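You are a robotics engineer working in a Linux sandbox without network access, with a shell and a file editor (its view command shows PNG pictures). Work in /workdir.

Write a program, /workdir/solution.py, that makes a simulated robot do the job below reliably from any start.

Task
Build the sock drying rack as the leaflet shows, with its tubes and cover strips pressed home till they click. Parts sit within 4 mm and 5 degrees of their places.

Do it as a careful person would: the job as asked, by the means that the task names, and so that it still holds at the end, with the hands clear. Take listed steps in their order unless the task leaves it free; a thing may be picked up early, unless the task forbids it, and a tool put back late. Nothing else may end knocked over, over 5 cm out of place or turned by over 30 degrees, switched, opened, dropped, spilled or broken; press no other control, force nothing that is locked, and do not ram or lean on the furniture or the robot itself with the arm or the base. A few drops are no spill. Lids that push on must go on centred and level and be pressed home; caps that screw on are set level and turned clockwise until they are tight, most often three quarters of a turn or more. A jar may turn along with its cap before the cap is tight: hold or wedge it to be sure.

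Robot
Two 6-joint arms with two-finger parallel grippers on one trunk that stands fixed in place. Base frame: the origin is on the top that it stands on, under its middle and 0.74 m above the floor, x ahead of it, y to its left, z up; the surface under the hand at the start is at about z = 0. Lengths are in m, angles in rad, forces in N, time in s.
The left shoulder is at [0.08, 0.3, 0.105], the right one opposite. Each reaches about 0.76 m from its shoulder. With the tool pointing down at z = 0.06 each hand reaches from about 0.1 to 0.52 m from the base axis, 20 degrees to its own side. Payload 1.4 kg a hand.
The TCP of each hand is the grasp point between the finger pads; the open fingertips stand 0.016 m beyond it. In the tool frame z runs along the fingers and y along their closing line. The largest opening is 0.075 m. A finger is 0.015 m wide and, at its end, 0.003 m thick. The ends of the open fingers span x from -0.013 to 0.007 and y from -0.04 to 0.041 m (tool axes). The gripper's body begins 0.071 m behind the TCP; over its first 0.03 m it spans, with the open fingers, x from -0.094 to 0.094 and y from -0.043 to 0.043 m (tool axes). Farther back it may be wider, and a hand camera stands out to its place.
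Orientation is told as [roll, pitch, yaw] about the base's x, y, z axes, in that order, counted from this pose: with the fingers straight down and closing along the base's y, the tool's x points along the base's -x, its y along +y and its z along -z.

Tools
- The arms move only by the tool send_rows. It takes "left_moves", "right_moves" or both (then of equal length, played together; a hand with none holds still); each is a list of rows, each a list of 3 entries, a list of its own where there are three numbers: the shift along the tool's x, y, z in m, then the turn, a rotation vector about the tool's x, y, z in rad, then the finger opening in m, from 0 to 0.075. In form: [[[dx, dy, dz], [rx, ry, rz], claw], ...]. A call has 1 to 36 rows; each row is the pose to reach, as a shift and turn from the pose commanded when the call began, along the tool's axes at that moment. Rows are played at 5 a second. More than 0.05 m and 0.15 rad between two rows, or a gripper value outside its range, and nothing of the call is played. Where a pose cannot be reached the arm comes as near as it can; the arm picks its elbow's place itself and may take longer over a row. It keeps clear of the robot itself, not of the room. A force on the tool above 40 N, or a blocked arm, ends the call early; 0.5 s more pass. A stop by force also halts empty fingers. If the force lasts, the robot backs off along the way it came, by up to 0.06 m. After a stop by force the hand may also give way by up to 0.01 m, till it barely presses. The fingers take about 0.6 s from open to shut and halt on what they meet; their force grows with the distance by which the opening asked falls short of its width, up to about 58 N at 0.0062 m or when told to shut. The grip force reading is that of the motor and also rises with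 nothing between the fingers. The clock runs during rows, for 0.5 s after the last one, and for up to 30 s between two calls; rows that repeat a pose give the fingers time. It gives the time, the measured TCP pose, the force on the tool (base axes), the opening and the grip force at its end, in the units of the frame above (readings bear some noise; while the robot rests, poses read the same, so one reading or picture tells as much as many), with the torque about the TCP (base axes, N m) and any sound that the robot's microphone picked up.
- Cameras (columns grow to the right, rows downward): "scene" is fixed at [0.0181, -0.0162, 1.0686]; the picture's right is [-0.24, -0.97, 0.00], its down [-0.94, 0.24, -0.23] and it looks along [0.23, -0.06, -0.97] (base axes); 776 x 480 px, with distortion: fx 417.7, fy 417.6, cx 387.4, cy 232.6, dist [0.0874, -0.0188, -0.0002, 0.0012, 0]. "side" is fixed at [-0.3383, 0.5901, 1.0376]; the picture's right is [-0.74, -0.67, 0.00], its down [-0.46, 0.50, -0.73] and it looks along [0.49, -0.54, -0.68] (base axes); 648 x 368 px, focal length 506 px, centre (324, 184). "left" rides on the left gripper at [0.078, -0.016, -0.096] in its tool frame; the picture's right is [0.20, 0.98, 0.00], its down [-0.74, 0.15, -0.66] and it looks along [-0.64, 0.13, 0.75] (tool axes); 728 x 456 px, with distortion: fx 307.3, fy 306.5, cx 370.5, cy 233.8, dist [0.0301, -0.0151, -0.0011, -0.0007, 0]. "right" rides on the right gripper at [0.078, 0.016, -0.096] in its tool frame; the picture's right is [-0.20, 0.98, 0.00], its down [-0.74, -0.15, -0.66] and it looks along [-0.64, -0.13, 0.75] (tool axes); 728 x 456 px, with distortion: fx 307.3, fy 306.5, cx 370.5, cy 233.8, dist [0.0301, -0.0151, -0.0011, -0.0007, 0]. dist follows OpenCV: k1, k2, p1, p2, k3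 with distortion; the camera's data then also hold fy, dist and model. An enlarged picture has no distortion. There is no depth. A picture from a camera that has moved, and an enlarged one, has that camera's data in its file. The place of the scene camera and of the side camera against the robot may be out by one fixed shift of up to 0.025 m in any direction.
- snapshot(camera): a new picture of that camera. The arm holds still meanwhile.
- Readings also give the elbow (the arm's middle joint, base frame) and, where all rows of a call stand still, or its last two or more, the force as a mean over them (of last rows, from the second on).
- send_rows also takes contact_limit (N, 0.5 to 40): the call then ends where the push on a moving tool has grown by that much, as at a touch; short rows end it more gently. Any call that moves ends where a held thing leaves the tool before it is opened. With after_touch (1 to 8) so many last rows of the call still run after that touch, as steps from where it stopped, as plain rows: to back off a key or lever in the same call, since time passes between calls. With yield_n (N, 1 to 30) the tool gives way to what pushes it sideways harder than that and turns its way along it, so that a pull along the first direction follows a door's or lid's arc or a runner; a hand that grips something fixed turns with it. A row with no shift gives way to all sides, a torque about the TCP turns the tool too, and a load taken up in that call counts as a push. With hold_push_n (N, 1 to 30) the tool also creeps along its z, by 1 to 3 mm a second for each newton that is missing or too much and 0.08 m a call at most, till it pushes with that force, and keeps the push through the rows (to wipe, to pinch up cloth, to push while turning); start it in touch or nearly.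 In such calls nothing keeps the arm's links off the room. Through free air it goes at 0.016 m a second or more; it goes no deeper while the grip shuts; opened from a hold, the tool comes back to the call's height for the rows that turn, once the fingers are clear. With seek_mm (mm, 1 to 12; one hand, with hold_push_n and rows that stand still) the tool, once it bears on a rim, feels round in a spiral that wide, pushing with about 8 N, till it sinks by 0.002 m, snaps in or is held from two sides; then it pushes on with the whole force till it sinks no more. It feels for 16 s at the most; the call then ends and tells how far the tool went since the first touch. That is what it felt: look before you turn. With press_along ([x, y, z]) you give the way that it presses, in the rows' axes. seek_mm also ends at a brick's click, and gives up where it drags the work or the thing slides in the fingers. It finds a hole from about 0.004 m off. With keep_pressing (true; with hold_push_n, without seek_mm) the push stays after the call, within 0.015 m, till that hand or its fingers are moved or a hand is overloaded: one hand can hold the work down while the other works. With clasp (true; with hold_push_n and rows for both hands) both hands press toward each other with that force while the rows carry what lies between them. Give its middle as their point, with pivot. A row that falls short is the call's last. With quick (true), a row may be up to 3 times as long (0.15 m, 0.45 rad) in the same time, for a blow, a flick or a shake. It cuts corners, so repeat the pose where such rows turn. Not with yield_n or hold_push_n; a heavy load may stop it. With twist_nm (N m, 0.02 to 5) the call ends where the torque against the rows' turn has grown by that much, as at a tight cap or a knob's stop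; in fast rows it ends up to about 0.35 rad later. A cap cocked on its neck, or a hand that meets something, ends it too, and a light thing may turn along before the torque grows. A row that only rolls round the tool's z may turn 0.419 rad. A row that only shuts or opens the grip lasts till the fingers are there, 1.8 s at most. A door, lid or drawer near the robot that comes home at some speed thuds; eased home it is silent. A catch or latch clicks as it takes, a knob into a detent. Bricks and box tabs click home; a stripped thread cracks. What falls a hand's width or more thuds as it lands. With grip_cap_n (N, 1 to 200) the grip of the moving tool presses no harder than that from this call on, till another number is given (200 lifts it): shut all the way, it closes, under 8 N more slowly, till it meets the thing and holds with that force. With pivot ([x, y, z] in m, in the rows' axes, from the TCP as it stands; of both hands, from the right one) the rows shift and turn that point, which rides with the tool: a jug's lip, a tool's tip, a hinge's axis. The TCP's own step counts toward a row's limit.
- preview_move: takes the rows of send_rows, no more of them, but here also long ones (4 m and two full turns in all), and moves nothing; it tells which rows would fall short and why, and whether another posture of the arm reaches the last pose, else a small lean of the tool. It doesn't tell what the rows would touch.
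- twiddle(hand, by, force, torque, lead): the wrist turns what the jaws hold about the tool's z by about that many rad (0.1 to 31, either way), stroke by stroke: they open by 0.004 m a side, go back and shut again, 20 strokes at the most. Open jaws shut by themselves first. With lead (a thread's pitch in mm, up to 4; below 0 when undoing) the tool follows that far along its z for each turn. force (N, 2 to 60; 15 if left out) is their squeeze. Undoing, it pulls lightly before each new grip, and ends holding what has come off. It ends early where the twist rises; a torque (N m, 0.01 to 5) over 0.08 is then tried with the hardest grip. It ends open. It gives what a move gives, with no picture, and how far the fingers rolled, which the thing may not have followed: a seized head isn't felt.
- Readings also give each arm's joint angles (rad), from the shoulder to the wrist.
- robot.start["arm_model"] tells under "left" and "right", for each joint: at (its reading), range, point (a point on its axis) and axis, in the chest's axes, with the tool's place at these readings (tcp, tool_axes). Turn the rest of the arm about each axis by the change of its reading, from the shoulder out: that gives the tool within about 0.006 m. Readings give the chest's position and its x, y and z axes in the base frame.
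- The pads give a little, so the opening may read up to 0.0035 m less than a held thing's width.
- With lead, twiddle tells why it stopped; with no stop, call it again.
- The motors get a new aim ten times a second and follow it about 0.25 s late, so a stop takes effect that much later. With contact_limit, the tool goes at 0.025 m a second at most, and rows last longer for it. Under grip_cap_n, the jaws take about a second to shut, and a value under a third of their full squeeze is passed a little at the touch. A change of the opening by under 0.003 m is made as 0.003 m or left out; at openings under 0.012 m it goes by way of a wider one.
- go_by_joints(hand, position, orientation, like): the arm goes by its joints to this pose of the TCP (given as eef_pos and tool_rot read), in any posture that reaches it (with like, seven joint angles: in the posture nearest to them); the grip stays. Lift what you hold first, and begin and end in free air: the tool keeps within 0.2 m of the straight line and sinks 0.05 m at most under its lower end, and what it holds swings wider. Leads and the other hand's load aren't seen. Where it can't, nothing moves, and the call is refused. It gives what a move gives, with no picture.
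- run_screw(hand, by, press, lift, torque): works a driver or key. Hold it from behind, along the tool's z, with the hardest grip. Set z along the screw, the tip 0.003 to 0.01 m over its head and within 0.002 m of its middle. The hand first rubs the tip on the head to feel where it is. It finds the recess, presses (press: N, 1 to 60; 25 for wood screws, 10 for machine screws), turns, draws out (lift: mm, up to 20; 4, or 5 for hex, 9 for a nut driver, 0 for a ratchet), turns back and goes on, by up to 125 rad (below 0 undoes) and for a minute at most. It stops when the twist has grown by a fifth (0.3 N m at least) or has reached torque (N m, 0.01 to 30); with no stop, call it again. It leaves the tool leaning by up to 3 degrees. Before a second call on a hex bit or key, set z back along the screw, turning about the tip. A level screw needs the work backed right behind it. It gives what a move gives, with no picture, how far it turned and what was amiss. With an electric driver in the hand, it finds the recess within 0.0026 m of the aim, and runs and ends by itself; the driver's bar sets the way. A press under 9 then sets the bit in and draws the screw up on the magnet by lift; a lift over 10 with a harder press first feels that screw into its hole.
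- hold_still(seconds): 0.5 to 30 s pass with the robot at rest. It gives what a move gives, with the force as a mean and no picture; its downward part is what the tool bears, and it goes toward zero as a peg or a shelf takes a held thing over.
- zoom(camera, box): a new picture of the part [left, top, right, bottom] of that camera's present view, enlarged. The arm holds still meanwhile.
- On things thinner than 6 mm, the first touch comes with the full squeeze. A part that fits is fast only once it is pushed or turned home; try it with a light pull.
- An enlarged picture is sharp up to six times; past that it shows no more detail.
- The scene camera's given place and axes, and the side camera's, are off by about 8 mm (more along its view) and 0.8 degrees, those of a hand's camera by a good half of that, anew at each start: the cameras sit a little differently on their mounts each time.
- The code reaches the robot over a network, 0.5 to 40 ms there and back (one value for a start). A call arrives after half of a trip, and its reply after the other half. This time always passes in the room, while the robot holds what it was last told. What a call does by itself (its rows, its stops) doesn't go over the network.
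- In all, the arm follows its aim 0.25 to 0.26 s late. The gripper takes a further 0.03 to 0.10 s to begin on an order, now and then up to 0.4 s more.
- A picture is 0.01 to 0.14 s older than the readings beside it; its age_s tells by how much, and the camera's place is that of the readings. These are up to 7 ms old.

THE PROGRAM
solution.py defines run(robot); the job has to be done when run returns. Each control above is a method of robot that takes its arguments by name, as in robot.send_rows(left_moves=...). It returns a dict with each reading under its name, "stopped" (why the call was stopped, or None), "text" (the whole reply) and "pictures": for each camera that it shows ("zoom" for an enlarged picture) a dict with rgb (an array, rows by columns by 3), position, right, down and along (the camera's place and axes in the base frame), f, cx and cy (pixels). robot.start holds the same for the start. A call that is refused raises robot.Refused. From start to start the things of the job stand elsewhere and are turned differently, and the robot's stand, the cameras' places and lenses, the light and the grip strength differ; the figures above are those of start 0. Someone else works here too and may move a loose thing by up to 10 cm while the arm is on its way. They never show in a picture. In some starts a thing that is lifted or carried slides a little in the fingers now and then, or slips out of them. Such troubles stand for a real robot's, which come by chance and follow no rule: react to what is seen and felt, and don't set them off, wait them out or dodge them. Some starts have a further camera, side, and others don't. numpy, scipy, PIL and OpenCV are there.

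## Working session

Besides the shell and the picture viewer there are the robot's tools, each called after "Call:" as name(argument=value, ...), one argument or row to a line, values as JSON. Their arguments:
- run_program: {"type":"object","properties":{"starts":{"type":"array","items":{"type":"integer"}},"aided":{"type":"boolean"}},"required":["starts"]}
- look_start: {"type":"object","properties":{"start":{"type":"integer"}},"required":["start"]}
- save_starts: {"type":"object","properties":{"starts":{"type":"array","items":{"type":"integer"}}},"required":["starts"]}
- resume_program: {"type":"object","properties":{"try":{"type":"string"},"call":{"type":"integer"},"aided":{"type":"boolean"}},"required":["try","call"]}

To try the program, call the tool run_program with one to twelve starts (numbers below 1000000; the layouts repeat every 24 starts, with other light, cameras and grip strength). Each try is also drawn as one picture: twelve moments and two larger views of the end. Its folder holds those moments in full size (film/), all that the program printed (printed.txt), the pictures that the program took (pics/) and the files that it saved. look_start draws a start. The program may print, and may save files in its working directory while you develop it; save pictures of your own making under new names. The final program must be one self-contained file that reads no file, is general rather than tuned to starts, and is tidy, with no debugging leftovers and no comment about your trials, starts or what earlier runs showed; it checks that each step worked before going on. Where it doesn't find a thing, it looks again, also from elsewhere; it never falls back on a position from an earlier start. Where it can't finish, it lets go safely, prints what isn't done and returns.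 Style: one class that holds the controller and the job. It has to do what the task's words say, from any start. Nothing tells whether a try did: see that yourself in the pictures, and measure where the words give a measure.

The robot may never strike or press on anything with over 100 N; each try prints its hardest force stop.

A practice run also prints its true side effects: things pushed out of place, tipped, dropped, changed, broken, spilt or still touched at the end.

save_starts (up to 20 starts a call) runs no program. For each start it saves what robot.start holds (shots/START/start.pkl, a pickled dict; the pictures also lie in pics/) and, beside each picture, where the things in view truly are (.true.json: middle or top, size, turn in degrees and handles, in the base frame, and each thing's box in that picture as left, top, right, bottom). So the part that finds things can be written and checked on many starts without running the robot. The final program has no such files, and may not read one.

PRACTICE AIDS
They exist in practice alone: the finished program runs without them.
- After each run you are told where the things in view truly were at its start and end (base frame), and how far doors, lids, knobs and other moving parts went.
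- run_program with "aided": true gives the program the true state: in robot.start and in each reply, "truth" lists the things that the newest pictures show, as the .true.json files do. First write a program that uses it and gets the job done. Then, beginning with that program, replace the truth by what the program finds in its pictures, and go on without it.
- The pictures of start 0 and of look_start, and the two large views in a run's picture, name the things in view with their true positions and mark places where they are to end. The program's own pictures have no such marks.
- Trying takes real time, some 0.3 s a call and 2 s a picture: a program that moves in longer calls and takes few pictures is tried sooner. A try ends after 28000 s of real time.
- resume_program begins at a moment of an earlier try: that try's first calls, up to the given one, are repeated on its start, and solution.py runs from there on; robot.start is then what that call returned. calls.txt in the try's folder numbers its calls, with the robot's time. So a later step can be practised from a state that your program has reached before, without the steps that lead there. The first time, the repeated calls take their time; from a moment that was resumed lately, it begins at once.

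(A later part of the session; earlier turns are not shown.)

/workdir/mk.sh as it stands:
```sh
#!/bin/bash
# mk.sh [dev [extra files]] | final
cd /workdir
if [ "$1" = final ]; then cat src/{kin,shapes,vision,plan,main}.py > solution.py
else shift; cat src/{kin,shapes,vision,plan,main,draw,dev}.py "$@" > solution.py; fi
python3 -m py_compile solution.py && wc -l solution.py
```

View /workdir/v/a.png

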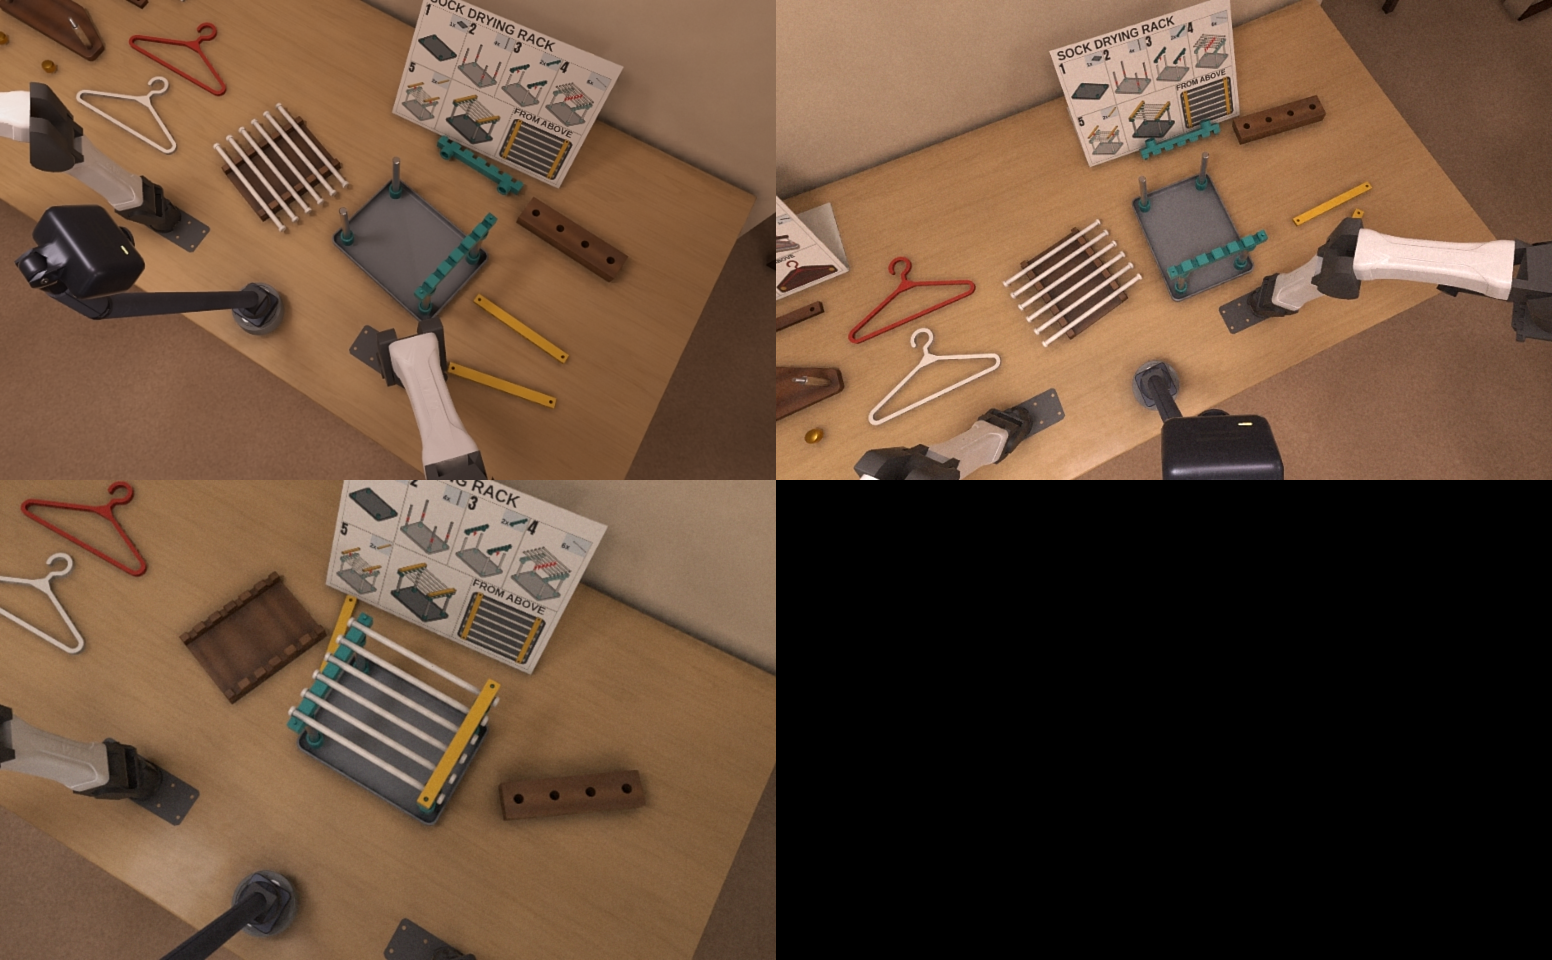

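```bash
cd /workdir && ./mk.sh final && sed -n 1,190p solution.py && grep -n "open(\|pickle\|truth\|import " solution.py
```

```text
1957 solution.py
"""Builds the sock drying rack: four tubes, two rails, six rods and two cover strips, in that order.

All poses are found by fitting edge models of the parts to the pictures. The same fits
calibrate the cameras and the arms, whose readings alone are too coarse for the push fits.
"""

import contextlib
import itertools
import re
from types import SimpleNamespace

import cv2
import numpy as np
from scipy.optimize import least_squares, linear_sum_assignment
from scipy.spatial import ConvexHull
from scipy.spatial.transform import Rotation

# ---------------------------------------------------------------- poses

EX, EY, UP = np.eye(3)
TOOL_DOWN = np.diag([-1.0, 1.0, -1.0, 1.0])


def unit(v):
    v = np.asarray(v, float)
    return v / np.maximum(np.linalg.norm(v, axis=-1, keepdims=True), 1e-12)


def shifted(offset):
    offset = np.asarray(offset, float)
    T = np.tile(np.eye(4), offset.shape[:-1] + (1, 1))
    T[..., :3, 3] = offset
    return T


def turned(axis, angle):
    """Rotation about coordinate axis 0, 1 or 2, for one angle or an array of them."""
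    i, j = (axis + 1) % 3, (axis + 2) % 3
    T = np.tile(np.eye(4), np.shape(angle) + (1, 1))
    T[..., i, i] = T[..., j, j] = np.cos(angle)
    T[..., j, i] = np.sin(angle)
    T[..., i, j] = -T[..., j, i]
    return T


def inv(T):
    return np.linalg.inv(T)


def apply(T, points):
    return np.asarray(points, float) @ T[:3, :3].T + T[:3, 3]


def twist(T):
    """Shift and rotation vector of a pose, or of an array of poses."""
    return np.concatenate([T[..., :3, 3], Rotation.from_matrix(T[..., :3, :3]).as_rotvec()], -1)


def untwist(v):
    T = shifted(v[..., :3])
    T[..., :3, :3] = Rotation.from_rotvec(v[..., 3:]).as_matrix()
    return T


def heading_of(T):
    return np.arctan2(T[1, 0], T[0, 0])


def levelled(T):
    """The pose with the same place and heading, standing flat on the table."""
    return shifted(T[:3, 3] * (1, 1, 0)) @ turned(2, heading_of(T))


def spread(shift, turn):
    """Standard deviations of a pose, from millimetres and degrees along its own axes."""
    return np.r_[np.broadcast_to(shift, 3) * 1e-3, np.radians(np.broadcast_to(turn, 3))]


def read_pose(reply, hand):
    turn = Rotation.from_euler("xyz", reply[hand + "_tool_rot"]).as_rotvec()
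    return untwist(np.r_[reply[hand + "_eef_pos"], turn]) @ TOOL_DOWN


def camera_pose(picture):
    T = shifted(picture["position"])
    T[:3, :3] = np.array([picture["right"], picture["down"], picture["along"]]).T
    return untwist(twist(T))


# ---------------------------------------------------------------- arm model

ARM_FOOT = {"left": (0.06, 0.3, 0.105), "right": (0.06, -0.3, 0.105)}
JOINT_AXES = (2, 1, 1, 1, 0, 2)  # yaw, shoulder, elbow, wrist pitch, wrist side, roll
JOINT_PLACES = ((0, 0, 0), (0.02, 0, 0), (0, 0, 0.264), (-0.06, 0, 0.245), (0, 0, 0.0741), (0, 0, 0))
TCP_OFFSET = np.array([0.044, 0.0, 0.1661])
Q_LOW = np.array([-2.58, -1.0, 0.4, -1.532, -1.35, -2.055])
Q_HIGH = np.array([2.58, 2.05, 3.0, 1.532, 1.35, 2.055])
FRICTION = np.array([0.008, 0.018, 0.02, 0.02, 0.02, 0.015])  # rad by which a joint stops short
USUAL_SAG = np.array([0, 0.004, 0.005, 0.001, 0.001, 0])  # rad by which it settles below its aim
STIFFNESS = np.array([80.0, 80.0, 80.0, 10.0, 10.0, 10.0])  # N m per rad
MASSES = ((1, 1.47, (0, 0, 0.13)), (2, 0.98, (-0.054, 0, 0.12)), (4, 0.85, (0, 0, -0.01)), (5, 0.6, (0, 0, 0.07)))


def link_frames(q):
    """The frames of the six links and of the tool, relative to the arm's foot."""
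    q = np.asarray(q, float)
    frames, T = [], np.eye(4)
    for i, (axis, place) in enumerate(zip(JOINT_AXES, JOINT_PLACES)):
        joint = turned(axis, q[..., i])
        joint[..., :3, 3] = place
        T = T @ joint
        frames.append(T)
    return np.stack(frames + [T @ shifted(TCP_OFFSET)], -3)


def joint_angles(T):
    """The posture for tool poses given relative to the arm's foot; NaN where out of reach."""
    wrist = T[..., :3, 3] - T[..., :3, :3] @ TCP_OFFSET
    yaw = np.arctan2(wrist[..., 1], wrist[..., 0])
    L = turned(2, -yaw) @ T
    pitch = np.arctan2(L[..., 0, 2], L[..., 2, 2]) % (2 * np.pi)
    out = np.hypot(wrist[..., 0], wrist[..., 1]) - 0.02 - 0.0741 * np.sin(pitch)
    high = wrist[..., 2] - 0.0741 * np.cos(pitch)
    upper, fore = 0.264, np.hypot(0.245, 0.06)
    cosine = (out ** 2 + high ** 2 - upper ** 2 - fore ** 2) / (2 * upper * fore)
    bend = np.where(np.abs(cosine) <= 1, np.arccos(np.clip(cosine, -1, 1)), np.nan)
    shoulder = np.arctan2(out, high) - np.arctan2(fore * np.sin(bend), upper + fore * cosine)
    elbow = bend + np.arctan2(0.06, 0.245)
    return np.stack([yaw, shoulder, elbow, pitch - shoulder - elbow,
                     -np.arcsin(np.clip(L[..., 1, 2], -1, 1)), np.arctan2(L[..., 1, 0], L[..., 1, 1])], -1)


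def joint_torques(frames, point, force):
    """What a force at a point asks of each joint."""
    axes = np.stack([frames[..., i, :3, axis] for i, axis in enumerate(JOINT_AXES)], -2)
    return np.sum(axes * np.cross(point[..., None, :] - frames[..., :6, :3, 3], force), -1)


def gravity_torques(q):
    frames = link_frames(q)
    return sum(joint_torques(frames, frames[..., link, :3, :] @ np.r_[centre, 1], -9.81 * mass * UP)
               * (np.arange(6) <= link) for link, mass, centre in MASSES)


def headroom(q):
    """How far postures are from the nearest joint limit; negative beyond it."""
    return np.nan_to_num(np.minimum(q - Q_LOW, Q_HIGH - q).min(-1), nan=-1.0)


# An arm's errors: joint offsets, sag per N m of gravity, pose of its foot, pose of its tool.
ERROR_MEAN = np.r_[np.zeros(6), 0, 0.001, 0.001, 0.006, 0.006, 0, np.zeros(12)]
ERROR_SPREAD = np.r_[0.012, 0.015, 0.02, 0.03, 0.035, 0.05, 1e-4, 0.001, 0.0015, 0.005, 0.006, 1e-4,
                     spread((20, 20, 3), (0.5, 0.8, 1.2)), spread(1.2, 0.3)]


def true_frames(hand, errors, q):
    """Where the links and the tool really are for motor angles q."""
    offsets, sag, foot, tool = errors.reshape(4, 6)
    frames = shifted(ARM_FOOT[hand]) @ untwist(foot) @ link_frames(q + offsets + sag * gravity_torques(q))
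    frames[..., 6, :, :] = frames[..., 6, :, :] @ untwist(tool)
    return frames


def motor_angles(hand, errors, T):
    """The motor angles that really bring the tool to T."""
    offsets, sag, foot, tool = errors.reshape(4, 6)
    q = joint_angles(inv(shifted(ARM_FOOT[hand]) @ untwist(foot)) @ T @ inv(untwist(tool))) - offsets
    return q - sag * gravity_torques(q)


def fit_arm_errors(hand, sightings):
    """The errors that best explain where the tool was seen in various postures."""
    q, seen, covariance = (np.array(column) for column in zip(*sightings))
    whiten = inv(np.linalg.cholesky(covariance + np.diag(spread(0.5, 0.12) ** 2)))

    def misfit(x):
        model = true_frames(hand, ERROR_MEAN + x * ERROR_SPREAD, q)[:, 6]
        off = np.einsum("nij,nj->ni", whiten, twist(inv(seen) @ model))
        return np.r_[(off / (1 + np.sum(off ** 2, 1, keepdims=True) / 20) ** 0.3).ravel(), x]

    return ERROR_MEAN + least_squares(misfit, np.zeros(24), ftol=1e-4, max_nfev=30).x * ERROR_SPREAD


# ---------------------------------------------------------------- shapes of the parts

SOCKET_X, SOCKET_Y, SOCKET_TOP, TRAY_FLOOR = 0.112, 0.076, 0.0333, 0.006
TUBE_R, TUBE_LENGTH = 0.008, 0.16
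HALF_BAR, HALF_WIDTH, PEG_X, STRIP_TOP = 0.1075, 0.010, 0.0991, 0.0098
RAIL_UNDER, RAIL_NOTCH, RAIL_TOP, PEG_TOP = 0.0168, 0.0278, 0.039, 0.046
ROD_R, HALF_ROD = 0.005, 0.1312
7:import contextlib
8:import itertools
9:import re
10:from types import SimpleNamespace
12:import cv2
13:import numpy as np
14:from scipy.optimize import least_squares, linear_sum_assignment
15:from scipy.spatial import ConvexHull
16:from scipy.spatial.transform import Rotation
```

```bash
cd /workdir && cat src/vision.py; cat mk2.sh; sed -n 1,15p mock.py; tail -15 mock.py
```

```text
# ---------------------------------------------------------------- seeing

def ramp(x, low, high):
    return np.clip((x - low) / (high - low), 0, 1)


def table_colour(picture):
    """The colour that the wooden top has in this camera."""
    pixels = picture["rgb"][::4, ::4].reshape(-1, 3) + 1.0
    red, warm = np.log(pixels[:, 0] / pixels[:, 1]), np.log(pixels[:, 1] / pixels[:, 2])
    wooden = (red > 0.12) & (red < 0.48) & (warm > 0.2) & (warm < 0.65)
    pixels = pixels[wooden] if wooden.sum() > 50 else pixels
    return np.median(pixels[pixels[:, 1] >= np.percentile(pixels[:, 1], 40)], 0)


def likeness(rgb, colour):
    """How much pixels, given relative to the table's colour, look like a material (0 to 1)."""
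    log = np.log(np.maximum(rgb, 1e-3))
    green, warm, light = log[..., 1] - log[..., 0], log[..., 1] - log[..., 2], log[..., 1]
    if colour == TEAL:
        return ramp(green + 0.5 * warm, 0.16, 0.34) * ramp(green, 0.15, 0.25)
    if colour == YELLOW:
        return ramp(warm + 0.4 * light, 0.18, 0.36) * ramp(warm, 0.05, 0.15) * ramp(green, -0.4, -0.3)
    if colour == WHITE:
        lit = ramp(light - 1.5 * warm, 0.25, 0.55) * ramp(warm, 0.02, -0.08)
        return np.maximum(lit, 0.5 * ramp(green - warm, 0.2, 0.35) * ramp(light, -0.6, -0.3)) * ramp(green, 0.45, 0.35)
    if colour == WOOD:
        return ramp(light + 3 * green, -0.4, -0.7) * ramp(green, 0.05, -0.03) * ramp(green, -0.55, -0.4)
    if colour == DARK:
        return ramp(light, -0.3, -0.55) * ramp(green, 0.5, 0.35)
    if colour == GREY:
        return ramp(green - warm, 0.22, 0.4) * ramp(light, 0.35, 0.15)
    plain = 1 - np.maximum(likeness(rgb, TEAL), likeness(rgb, YELLOW))
    return plain * ramp(green - warm, 0.03, 0.15) * ramp(light, -1, -0.6) if colour == PALE else plain


def make_view(picture, camera):
    """A picture, prepared for fitting, with the camera (a thing) that took it."""
    rgb = cv2.GaussianBlur(picture["rgb"].astype(np.float32), (0, 0), 0.8)
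    return SimpleNamespace(camera=camera, rgb=(rgb + 8) / (np.float32(camera.table) + 8),
                           size=np.array(rgb.shape[1::-1]), centre=np.array([picture["cx"], picture["cy"]]),
                           focal=np.array([picture["f"], picture.get("fy", picture["f"])]),
                           lens=np.asarray(picture.get("dist", np.zeros(5)), float))


def changes(view, former):
    """A fixed camera's view with what differs from a former one painted grey, and the rest like the bare table."""
    changed = ramp(np.linalg.norm(np.log(view.rgb / former.rgb), axis=2, keepdims=True), 0.05, 0.3)
    return SimpleNamespace(**{**vars(view), "rgb": 1 + changed * np.float32((-0.2, 0, 0.2))})


def project(view, points):
    """Pixels and depths of world points."""
    local = apply(inv(where(view.camera)), points)
    depth = local[..., 2]
    x, y = np.moveaxis(local[..., :2], -1, 0) / np.maximum(depth, 1e-3)
    k1, k2, p1, p2, k3 = view.lens
    r2 = np.minimum(x * x + y * y, 2.5)
    gain = 1 + r2 * (k1 + r2 * (k2 + r2 * k3)) + 2 * np.clip(p1 * y + p2 * x, -0.01, 0.01)
    return np.stack([x * gain + p2 * r2, y * gain + p1 * r2], -1) * view.focal + view.centre, depth


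def in_picture(view, pixels, depth):
    return (depth > 0.02) & np.all((pixels > 3) & (pixels < view.size - 4), axis=-1)


def colours_at(view, pixels):
    return cv2.remap(view.rgb, pixels.astype(np.float32), None, cv2.INTER_LINEAR, borderMode=cv2.BORDER_REPLICATE)


def cast(things, eye, targets):
    """Distance to, and colour of, what the rays from the eye through the targets meet first."""
    rays = unit(targets - eye)
    reach, colour = np.full(len(rays), np.inf), np.full(len(rays), UNSEEN)
    for thing in things:
        T = where(thing)
        local_eye, local_rays = apply(inv(T), eye), rays @ T[:3, :3]
        for solid in thing.shape.solids:
            way = solid.centre - local_eye
            outside = way @ way - solid.radius ** 2
            near = np.flatnonzero(local_rays @ way > (np.sqrt(outside) if outside > 0 else -np.inf))
            if len(near):
                slope = local_rays[near] @ solid.planes[:, :3].T
                slope[np.abs(slope) < 1e-9] = 1e-9
                cut = -(solid.planes @ np.r_[local_eye, 1]) / slope
                entry, leave = np.where(slope < 0, cut, -np.inf).max(1), np.where(slope > 0, cut, np.inf).min(1)
                first = (entry > 0) & (entry < leave) & (entry < reach[near])
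                reach[near[first]], colour[near[first]] = entry[first], solid.colour
    return reach, colour


def keep_samples(group, which):
    for name in ("points", "tangents", "across", "colours", "outline"):
        setattr(group, name, getattr(group, name)[which])
    return group


def edges_in_picture(view, thing):
    """The group of a thing's edge samples that fall into a view, in the thing's frame."""
    rows = thing.shape.edges
    points, tangents, radii = rows[:, :3], rows[:, 3:6], rows[:, 6:7]
    eye = apply(inv(where(thing)), where(view.camera)[:3, 3])
    across = unit(np.cross(tangents, points - eye))
    toward = np.cross(tangents, across)
    lean = np.clip(np.abs(radii) / np.maximum(np.sum((eye - points) * toward, 1, keepdims=True), 1e-6), 0, 1)
    points = points + radii * np.sqrt(1 - lean ** 2) * across + np.abs(radii) * lean * toward
    group = SimpleNamespace(view=view, thing=thing, points=points, tangents=tangents, across=across,
                            colours=rows[:, 7].astype(int), outline=np.zeros(len(rows), bool))
    return keep_samples(group, in_picture(view, *project(view, apply(where(thing), points))))


def visible_edges(view, things, occluders):
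    """Groups of edge samples that nothing hides; `outline` marks those that border another colour."""
    eye = where(view.camera)[:3, 3]
    groups = [g for g in (edges_in_picture(view, thing) for thing in things) if len(g.points)]
    if not groups:
        return []
    targets = []
    for g in groups:
        T = where(g.thing)
        gap = np.maximum(0.0008, 1.5 * np.linalg.norm(apply(T, g.points) - eye, axis=1) / view.focal[0])[:, None]
        targets.append(np.stack([apply(T, g.points + k * gap * g.across) for k in (0, -1, 1)], 1))
    cuts = np.cumsum([len(t) for t in targets])[:-1]
    hits = [np.split(column.reshape(-1, 3), cuts) for column in cast(occluders, eye, np.vstack(targets).reshape(-1, 3))]
    for g, target, reach, colour in zip(groups, targets, *hits):
        ahead = np.linalg.norm(target[:, :1] - eye, axis=2) - reach
        own = colour[:, 1:] == g.colours[:, None]
        hidden = (ahead[:, 0] > 0.0015) | np.any(~own & (ahead[:, 1:] > 0.004), axis=1)
        g.outline = own[:, 0] != own[:, 1]
        g.across = np.where(own[:, :1], g.across, -g.across)
        keep_samples(g, ~hidden & own.any(1))
    return [g for g in groups if len(g.points)]


def locate_samples(g):
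    """Projects a group's samples; their normals point out of the thing."""
    g.world = apply(where(g.thing), g.points)
    steps = apply(where(g.thing), g.points + 1e-4 * np.array([g.tangents, g.across]))
    g.pixels, depth = project(g.view, g.world)
    g.depth = np.maximum(depth, 0.01)
    tangent, outward = project(g.view, steps)[0] - g.pixels
    normals = unit(tangent)[:, ::-1] * [1, -1]
    g.normals = normals * np.where(np.sum(normals * outward, 1) < 0, -1, 1)[:, None]
    g.noise = np.hypot(0.4, 0.00015 * g.view.focal[0] / g.depth)


def sample_slopes(g, free):
    """Pixels by which each sample moves along its normal per small motion of each free thing."""
    camera = where(g.view.camera)
    local = apply(inv(camera), g.world)
    slope = np.c_[g.normals, -np.sum(g.normals * local[:, :2], 1) / g.depth]
    slope = slope * (g.view.focal[0] / g.depth)[:, None] @ camera[:3, :3].T
    J = np.zeros((len(local), 6 * len(free)))
    seen, seeing = lineage(g.thing), lineage(g.view.camera)
    for i, thing in enumerate(free):
        sign = (thing in seen) - (thing in seeing)
        if sign:
            T = where(thing)
            J[:, 6 * i:6 * i + 6] = sign * np.c_[slope @ T[:3, :3], np.cross(g.world - T[:3, 3], slope) @ T[:3, :3]]
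    return J


def match_samples(g, reach):
    """Finds each sample's edge in the picture, within `reach` pixels along its normal."""
    step = np.maximum(reach / 11, 0.7)[:, None]
    offsets = np.arange(-14, 15) * step
    rgb = colours_at(g.view, g.pixels[:, None] + offsets[..., None] * g.normals[:, None])
    change = np.linalg.norm(rgb[:, 2:] - rgb[:, :-2], axis=2)
    before, peak, after = change[:, 1:-3], change[:, 2:-2], change[:, 3:-1]
    contrast = peak / (0.3 + rgb[:, 3:-3].mean(2))
    like = np.ones(offsets.shape)
    colours = np.where((g.colours == WHITE) & (g.world[:, 2] > 0.1), PALE, g.colours)  # shaded, before the leaflet
    for colour in np.unique(colours):
        like[colours == colour] = likeness(rgb[colours == colour], colour)
    inner, outer = like[:, :-6], like[:, 6:]
    distinct = ~np.isin(colours, (STEEL, PALE))[:, None]
    fitting = np.where(g.outline[:, None], inner * (1 - 0.9 * distinct * outer), np.maximum(inner, outer))
    offsets = offsets[:, 3:-3]
    score = fitting * contrast / (contrast + 0.08) * (contrast > 0.035) * (peak >= before) * (peak > after)
    score *= np.exp(-0.7 * (offsets / reach[:, None]) ** 2) * (np.abs(offsets) <= reach[:, None])
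    best = np.arange(len(score)), score.argmax(1)
    bend = np.minimum(before[best] - 2 * peak[best] + after[best], -1e-6)
    g.miss = offsets[best] + np.clip(0.5 * (before[best] - after[best]) / bend, -0.5, 0.5) * step[:, 0]
    g.found = score[best] > 0.12


def fit_edges(views, things, free, occluders, rounds=9):
    """Moves the free things, within their play, till the edges of `things` match the views."""
    priors = np.array([thing.local for thing in free])
    play = np.concatenate([thing.play for thing in free])
    for k, share in enumerate(np.r_[np.geomspace(2.5, 0.1, rounds - 2), 0, 0]):
        if k % 3 == 0 or k == rounds - 2:
            groups = [g for view in views for g in visible_edges(view, things, occluders)]
        rows = [np.zeros((0, len(play) + 1))]
        for g in groups:
            locate_samples(g)
            J = sample_slopes(g, free)
            doubt = np.minimum(share * np.linalg.norm(J * play, axis=1), 90)
            match_samples(g, np.maximum(doubt, 6 * g.noise))
            close = doubt * g.depth / g.view.focal[0] < 0.002
            noise = np.hypot(g.noise, doubt / 6) * np.where(g.outline, 1, 1.5)
            rows.append((np.c_[J, g.miss] / noise[:, None])[g.found & (g.outline | close)])
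        rows = np.vstack(rows)
        J, miss = rows[:, :-1], rows[:, -1]
        drift = twist(inv(priors) @ np.array([thing.local for thing in free])).ravel()
        step = np.zeros(len(play))
        for _ in range(5):
            weight = 0.2 / (1 + ((miss - J @ step) / 2.5) ** 2) ** 2
            information = (J.T * weight) @ J + np.diag(play ** -2.0)
            step = np.linalg.solve(information, J.T @ (weight * miss) - drift / play ** 2)
        for thing, motion in zip(free, step.reshape(-1, 6)):
            thing.local = thing.local @ untwist(motion)
    return SimpleNamespace(views=views, groups=groups, free=free, covariance=inv(information))


def support(fit, things, camera=None):
    """The share of the things' outline, or of all their edges, that the pictures bear out,
    and the count of the outline's samples."""
    groups = [g for g in fit.groups if g.thing in things and (camera is None or camera is g.view.camera)]
    found, outline = np.hstack([np.zeros((2, 0), bool)] + [(g.found, g.outline) for g in groups])
    return max(hits.sum() / max(len(hits), 1) for hits in (found, found[outline])), outline.sum()


def agreement(fit, thing):
    """How many of a thing's samples lie right on an edge in the pictures, less some for the outline that is missing."""
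    return sum(np.sum(g.found & (np.abs(g.miss) < 3 * g.noise)) - 0.3 * np.sum(g.outline & ~g.found)
               for g in fit.groups if g.thing is thing)


def covariance_of(fit, thing):
    i = 6 * fit.free.index(thing)
    return fit.covariance[i:i + 6, i:i + 6]


def depths_at(view, things, cell=4):
    """A function that gives the depth of the nearest of the things at and around any pixels."""
    pixels = np.float32(np.mgrid[:view.size[0]:cell, :view.size[1]:cell].T + cell / 2)
    rays = cv2.undistortPoints(((pixels - view.centre) / view.focal).reshape(-1, 1, 2), np.eye(3), view.lens)
    rays, camera = np.c_[rays[:, 0], np.ones(len(rays))], where(view.camera)
    depth = cast(things, camera[:3, 3], apply(camera, rays))[0] / np.linalg.norm(rays, axis=1)
    depth = cv2.erode(np.minimum(depth, 9).reshape(pixels.shape[:2]), np.ones((3, 3))).T
    return lambda at: depth[tuple(np.moveaxis(np.clip(at, 0, view.size - 1).astype(int) // cell, -1, 0))]


def align(views, things, mover, occluders, step, x=0, y=0, z=0, pitch=0, yaw=0):
    """Gives `mover` that motion, out to so many millimetres and degrees, which lays the most of the things'
    outline on borders of their colour. Tells whether any was clearly better than none."""
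    steps = spread(step, 0.6 * step)
    counts = np.round(spread((x, y, z), (0, pitch, yaw)) / steps)
    grid = np.stack(np.meshgrid(*[np.arange(-count, count + 1) for count in counts]), -1).reshape(-1, 6) * steps
    moves = where(mover) @ untwist(grid) @ inv(where(mover))
    lengthwise = not counts[1:].any()
    score = -2.5 * grid.any(1) - np.linalg.norm(grid / spread(20, 10), axis=1)
    for view in views:
        ahead = depths_at(view, [thing for thing in occluders if thing not in things])
        for g in (g for g in visible_edges(view, things, things) if g.outline.any()):
            keep_samples(g, g.outline | lengthwise)
            sides = apply(where(g.thing), np.vstack([g.points + side * steps[0] * g.across for side in (-0.8, 0.8)]))
            pixels, depth = project(view, sides @ moves[:, :3, :3].transpose(0, 2, 1) + moves[:, None, :3, 3])
            shown = in_picture(view, pixels, depth) & (depth < ahead(pixels) + 0.004)
            inner, outer = np.split(colours_at(view, pixels), 2, axis=1)
            contrast = np.sum((inner - outer) ** 2, 2) / (0.3 + (inner + outer).mean(2) / 2) ** 2
            like = np.maximum(likeness(inner, g.colours[0]), likeness(outer, g.colours[0]) * ~g.outline)
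            evidence = like * contrast / (contrast + 0.02) - np.where(g.outline, 0.25, 0.1)
            idle = lengthwise & (np.abs(g.tangents @ (inv(where(g.thing)) @ where(mover))[:3, 0]) > 0.99)
            score += evidence * shown[:, :len(g.points)] @ np.where(idle, 0.2, 1)
    mover.local = mover.local @ untwist(grid[score.argmax()])
    return grid[score.argmax()].any()


UNKNOWN = 0.3  # the likeness that a hidden spot is taken to have
MAP_STEP = 0.0025
MAP_X, MAP_Y = np.arange(-0.12, 0.8, MAP_STEP), np.arange(-1.05, 1.05, MAP_STEP)


def top_map(view, height, screens=()):
    """The picture as seen from straight above on a level plane, and which cells it shows past the screens."""
    x, y = np.meshgrid(MAP_X, MAP_Y, indexing="ij")
    pixels, depth = project(view, np.stack([x, y, np.full_like(x, height)], -1))
    return colours_at(view, pixels), in_picture(view, pixels, depth) & (depths_at(view, screens)(pixels) > depth + 0.1)


def table_like(rgb):
    return (np.abs(np.diff(np.log(rgb), axis=2)).max(2) < 0.14) & (rgb[..., 1] > 0.4)


def is_bare(view, points):
    """Whether the table shows, with nothing on it, around each of the points."""
    rgb, covered = top_map(view, 0)
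    bare = cv2.erode(np.uint8(covered & table_like(rgb)), np.ones((13, 13), np.uint8))
    return bare[np.searchsorted(MAP_X, points[..., 0]), np.searchsorted(MAP_Y, points[..., 1])] > 0


def match_bars(view, screens, colour, height, length, width, rows=(0,)):
    """Yields the likeliest places (x, y, heading) for parallel bars of one colour lying level."""
    rgb, covered = top_map(view, height, screens)
    wood = np.float32(covered & table_like(rgb))
    light = cv2.blur(wood * rgb[..., 1] + 0.02, (71, 71)) / cv2.blur(wood + 0.02, (71, 71))
    like = np.float32((likeness(rgb / light[..., None], colour) - UNKNOWN) * covered)
    half = int(np.hypot(length / 2, width / 2 + max(rows)) / MAP_STEP) + 6
    dx, dy = np.mgrid[-half:half + 1, -half:half + 1] * MAP_STEP
    best, headings = np.full(like.shape, -1, np.float32), np.zeros(like.shape)
    for heading in np.radians(np.arange(0, 180, 3.0)):
        u, v = dx * np.cos(heading) + dy * np.sin(heading), dy * np.cos(heading) - dx * np.sin(heading)
        beside = np.min([np.abs(v - row) for row in rows], 0) - width / 2
        beyond = np.abs(u) - length / 2
        out = np.maximum(beside, beyond)
        inside = ramp(out, 0.001, -0.001)
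        border = ramp(out, 0.001, 0.004) * (out < 0.012) * np.where(beside < 0, 4, 1)
        score = cv2.filter2D(like, -1, np.float32(inside / inside.sum() - border / border.sum()),
                             borderType=cv2.BORDER_CONSTANT)
        headings[score > best] = heading
        best = np.maximum(best, score)
    for _ in range(12):
        i, j = np.unravel_index(best.argmax(), best.shape)
        if best[i, j] < 0.22:
            break
        yield MAP_X[i], MAP_Y[j], headings[i, j]
        dx, dy, heading = MAP_X[:, None] - MAP_X[i], MAP_Y - MAP_Y[j], headings[i, j]
        best[(np.abs(dx * np.cos(heading) + dy * np.sin(heading)) < 0.7 * length)
             & (np.abs(dy * np.cos(heading) - dx * np.sin(heading)) < 0.8 * width + 0.006)] = -1


def match_posts(view, screens):
    """Yields the likeliest places (x, y) for a tube that stands on end."""
    score = np.mean([likeness(top_map(view, z)[0], GREY) for z in np.linspace(0.005, TUBE_LENGTH, 12)], 0)
    score = (cv2.blur(score, (5, 5)) - cv2.blur(score, (31, 31))) * top_map(view, 0, screens)[1]
    for _ in range(12):
        i, j = np.unravel_index(score.argmax(), score.shape)
        if score[i, j] < 0.45:
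            break
        yield MAP_X[i], MAP_Y[j]
        score[np.hypot(MAP_X[:, None] - MAP_X[i], MAP_Y - MAP_Y[j]) < 0.04] = 0


def leaflet_pose(view, base_centre):
    """Where the leaflet stands behind the base: a wide pale patch with bare wood in front of it and beside it."""
    rgb, covered = top_map(view, 0.01)
    pale = np.float32(np.where(covered, np.maximum(likeness(rgb, GREY), likeness(rgb, WHITE)), 0.5))
    behind, beside = np.mgrid[-24:25, -100:101] * MAP_STEP
    inside = (behind >= 0) & (np.abs(beside) < 0.215)
    around = (behind > -0.025) & ~inside
    score = cv2.filter2D(pale, -1, np.float32(inside / inside.sum() - around / around.sum()))
    score[(MAP_X[:, None] < base_centre[0] + 0.1) | (np.abs(MAP_Y - base_centre[1]) > 0.3)] = -1
    i, j = np.unravel_index(score.argmax(), score.shape)
    return shifted((MAP_X[i] - 0.015, MAP_Y[j], 0)) @ turned(2, -np.pi / 2)
#!/bin/bash
# mk2.sh "S faults" "S faults" : two mock runs side by side
cd /workdir; rm -rf runs/000_*; ./mk.sh dev >/dev/null
timeout 560 python3 mock.py $1 > /tmp/m1.txt 2>&1 & timeout 560 python3 mock.py $2 > /tmp/m2.txt 2>&1; wait
tail -qn 4 /tmp/m1.txt /tmp/m2.txt | cut -c1-160; ./brief.sh 0 | cut -c1-1200
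# crude offline stand-in for the robot (logic smoke test): mock.py S [fault ...]; faults: slide:N drop:N move:N (N = pick number)
import os,sys;os.environ['OPENBLAS_NUM_THREADS']='1'
from lib import *
from t3 import world
RGB=np.array([(35,110,105),(200,150,45),(200,185,175),(75,45,30),(35,30,28),(105,100,105),(125,115,110),(70,65,65)],np.float32)
TRUE={'base':('rack base',.017),'rail':('notched rail',.0235),'strip':('cover strip',.005),'rod':('drying rod',0),'tube':('upright tube',.08),'holder':('tube holder',.016)}
def cloud(t): return apply(where(t),t.shape.edges[:,:3]),np.abs(t.shape.edges[:,6])*np.hypot(*(t.shape.edges[:,3:6]@where(t)[:2,:3].T).T)
def bottom(t): p,r=cloud(t);return (p[:,2]-r).min()
class Mock:
    class Refused(Exception): pass
    def __init__(m,s,faults):
        m.W,m.base=world(s);m.start=load(s);m.seats=make_seats(m.base);m.faults=faults;m.picks=0;m.t=0;m.rng=np.random.default_rng(s);m.due=None
        m.arms={h:make_arm(h,m.start) for h in ARM_FOOT};m.cams={k:dict(p) for k,p in m.start['pictures'].items()}
        for a in m.arms.values(): a.aim=link_frames(a.q)[6];m.pose(a,a.q)
        for k in('scene','left','right'): m.start['pictures'][k]=m.picture(k)
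                    if t.kind in m.seats and o<HANDLING[t.kind].widths[0]<a.gap and distance_to(obstacles_of([t]),apply(where(a.tool),[[(0,0,.008)]]),0)[0]<.006:
                        a.load=t;t.seat=None;t.clicks=0;put(t,where(t),a.tool,None);u=t.local[:3,2 if t.kind=='tube' else 0];t.local=untwist(np.r_[0,0,0,unit(np.cross(u,u*(1,0,1)))*np.arcsin(abs(u[1]))])@t.local;t.local[1,3]-=apply(t.local,(0,0,TRUE[t.kind][1]))[1];a.gap=HANDLING[t.kind].widths[int(abs(t.local[1,2])>.7)]-.001;m.picks+=1;m.due=m.t+m.rng.uniform(2.5,5);break
                else: a.gap=o
            if a.load and m.due and m.t>m.due:
                m.due=None;t=a.load
                if f'slide:{m.picks}' in m.faults: t.local=t.local@shifted(-.017*(UP if t.kind=='tube' else EX))
                if f'drop:{m.picks}' in m.faults: m.fall(a);a.gap=0
                if f'shift:{m.picks}' in m.faults:
                    h=[x for x in m.W if x.kind=={'tube':'holder','rod':'rest'}[t.kind]][0];M=h.local@shifted((.03,-.02,0))@turned(2,.12)@inv(h.local)
                    for x in [h]+[x for x in m.W if x.kind==t.kind and x is not t and not x.seat]: x.local=M@x.local
                if f'move:{m.picks}' in m.faults: m.base.local=shifted((.03,.02,0))@m.base.local@turned(2,.1);[put(x,where(x.seat),None,None) for x in m.W if x.seat]
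        m.pose(a,a.q);m.t+=.5;return m.reply(text)
if __name__=='__main__':
    s=int(sys.argv[1]);m=Mock(s,sys.argv[2:]);code=open('solution.py').read();d=f'runs/000_start{s}';os.system(f'rm -rf {d}');os.makedirs(d);os.chdir(d)
    G={};exec(compile(code,'/workdir/solution.py','exec'),G);G['leaflet_pose']=lambda *a:m.W[-1].local;G['run'](m);print('mock',s,'seated',sum(bool(t.seat) for t in m.W),'clicks',sum(t.clicks for t in m.W))
```

```bash
cd /workdir && ./mk.sh final && (timeout 560 python3 mock.py 7 > /tmp/m1.txt 2>&1 & timeout 560 python3 mock.py 3 drop:5 > /tmp/m2.txt 2>&1; wait); tail -n 5 /tmp/m1.txt /tmp/m2.txt; cp -r src old/src_031; cp solution.py old/final_031.py
```

```text
1957 solution.py
==> /tmp/m1.txt <==
mock 7 seated 14 clicks 6

==> /tmp/m2.txt <==
the rail has slipped out of the fingers
mock 3 seated 14 clicks 6
```

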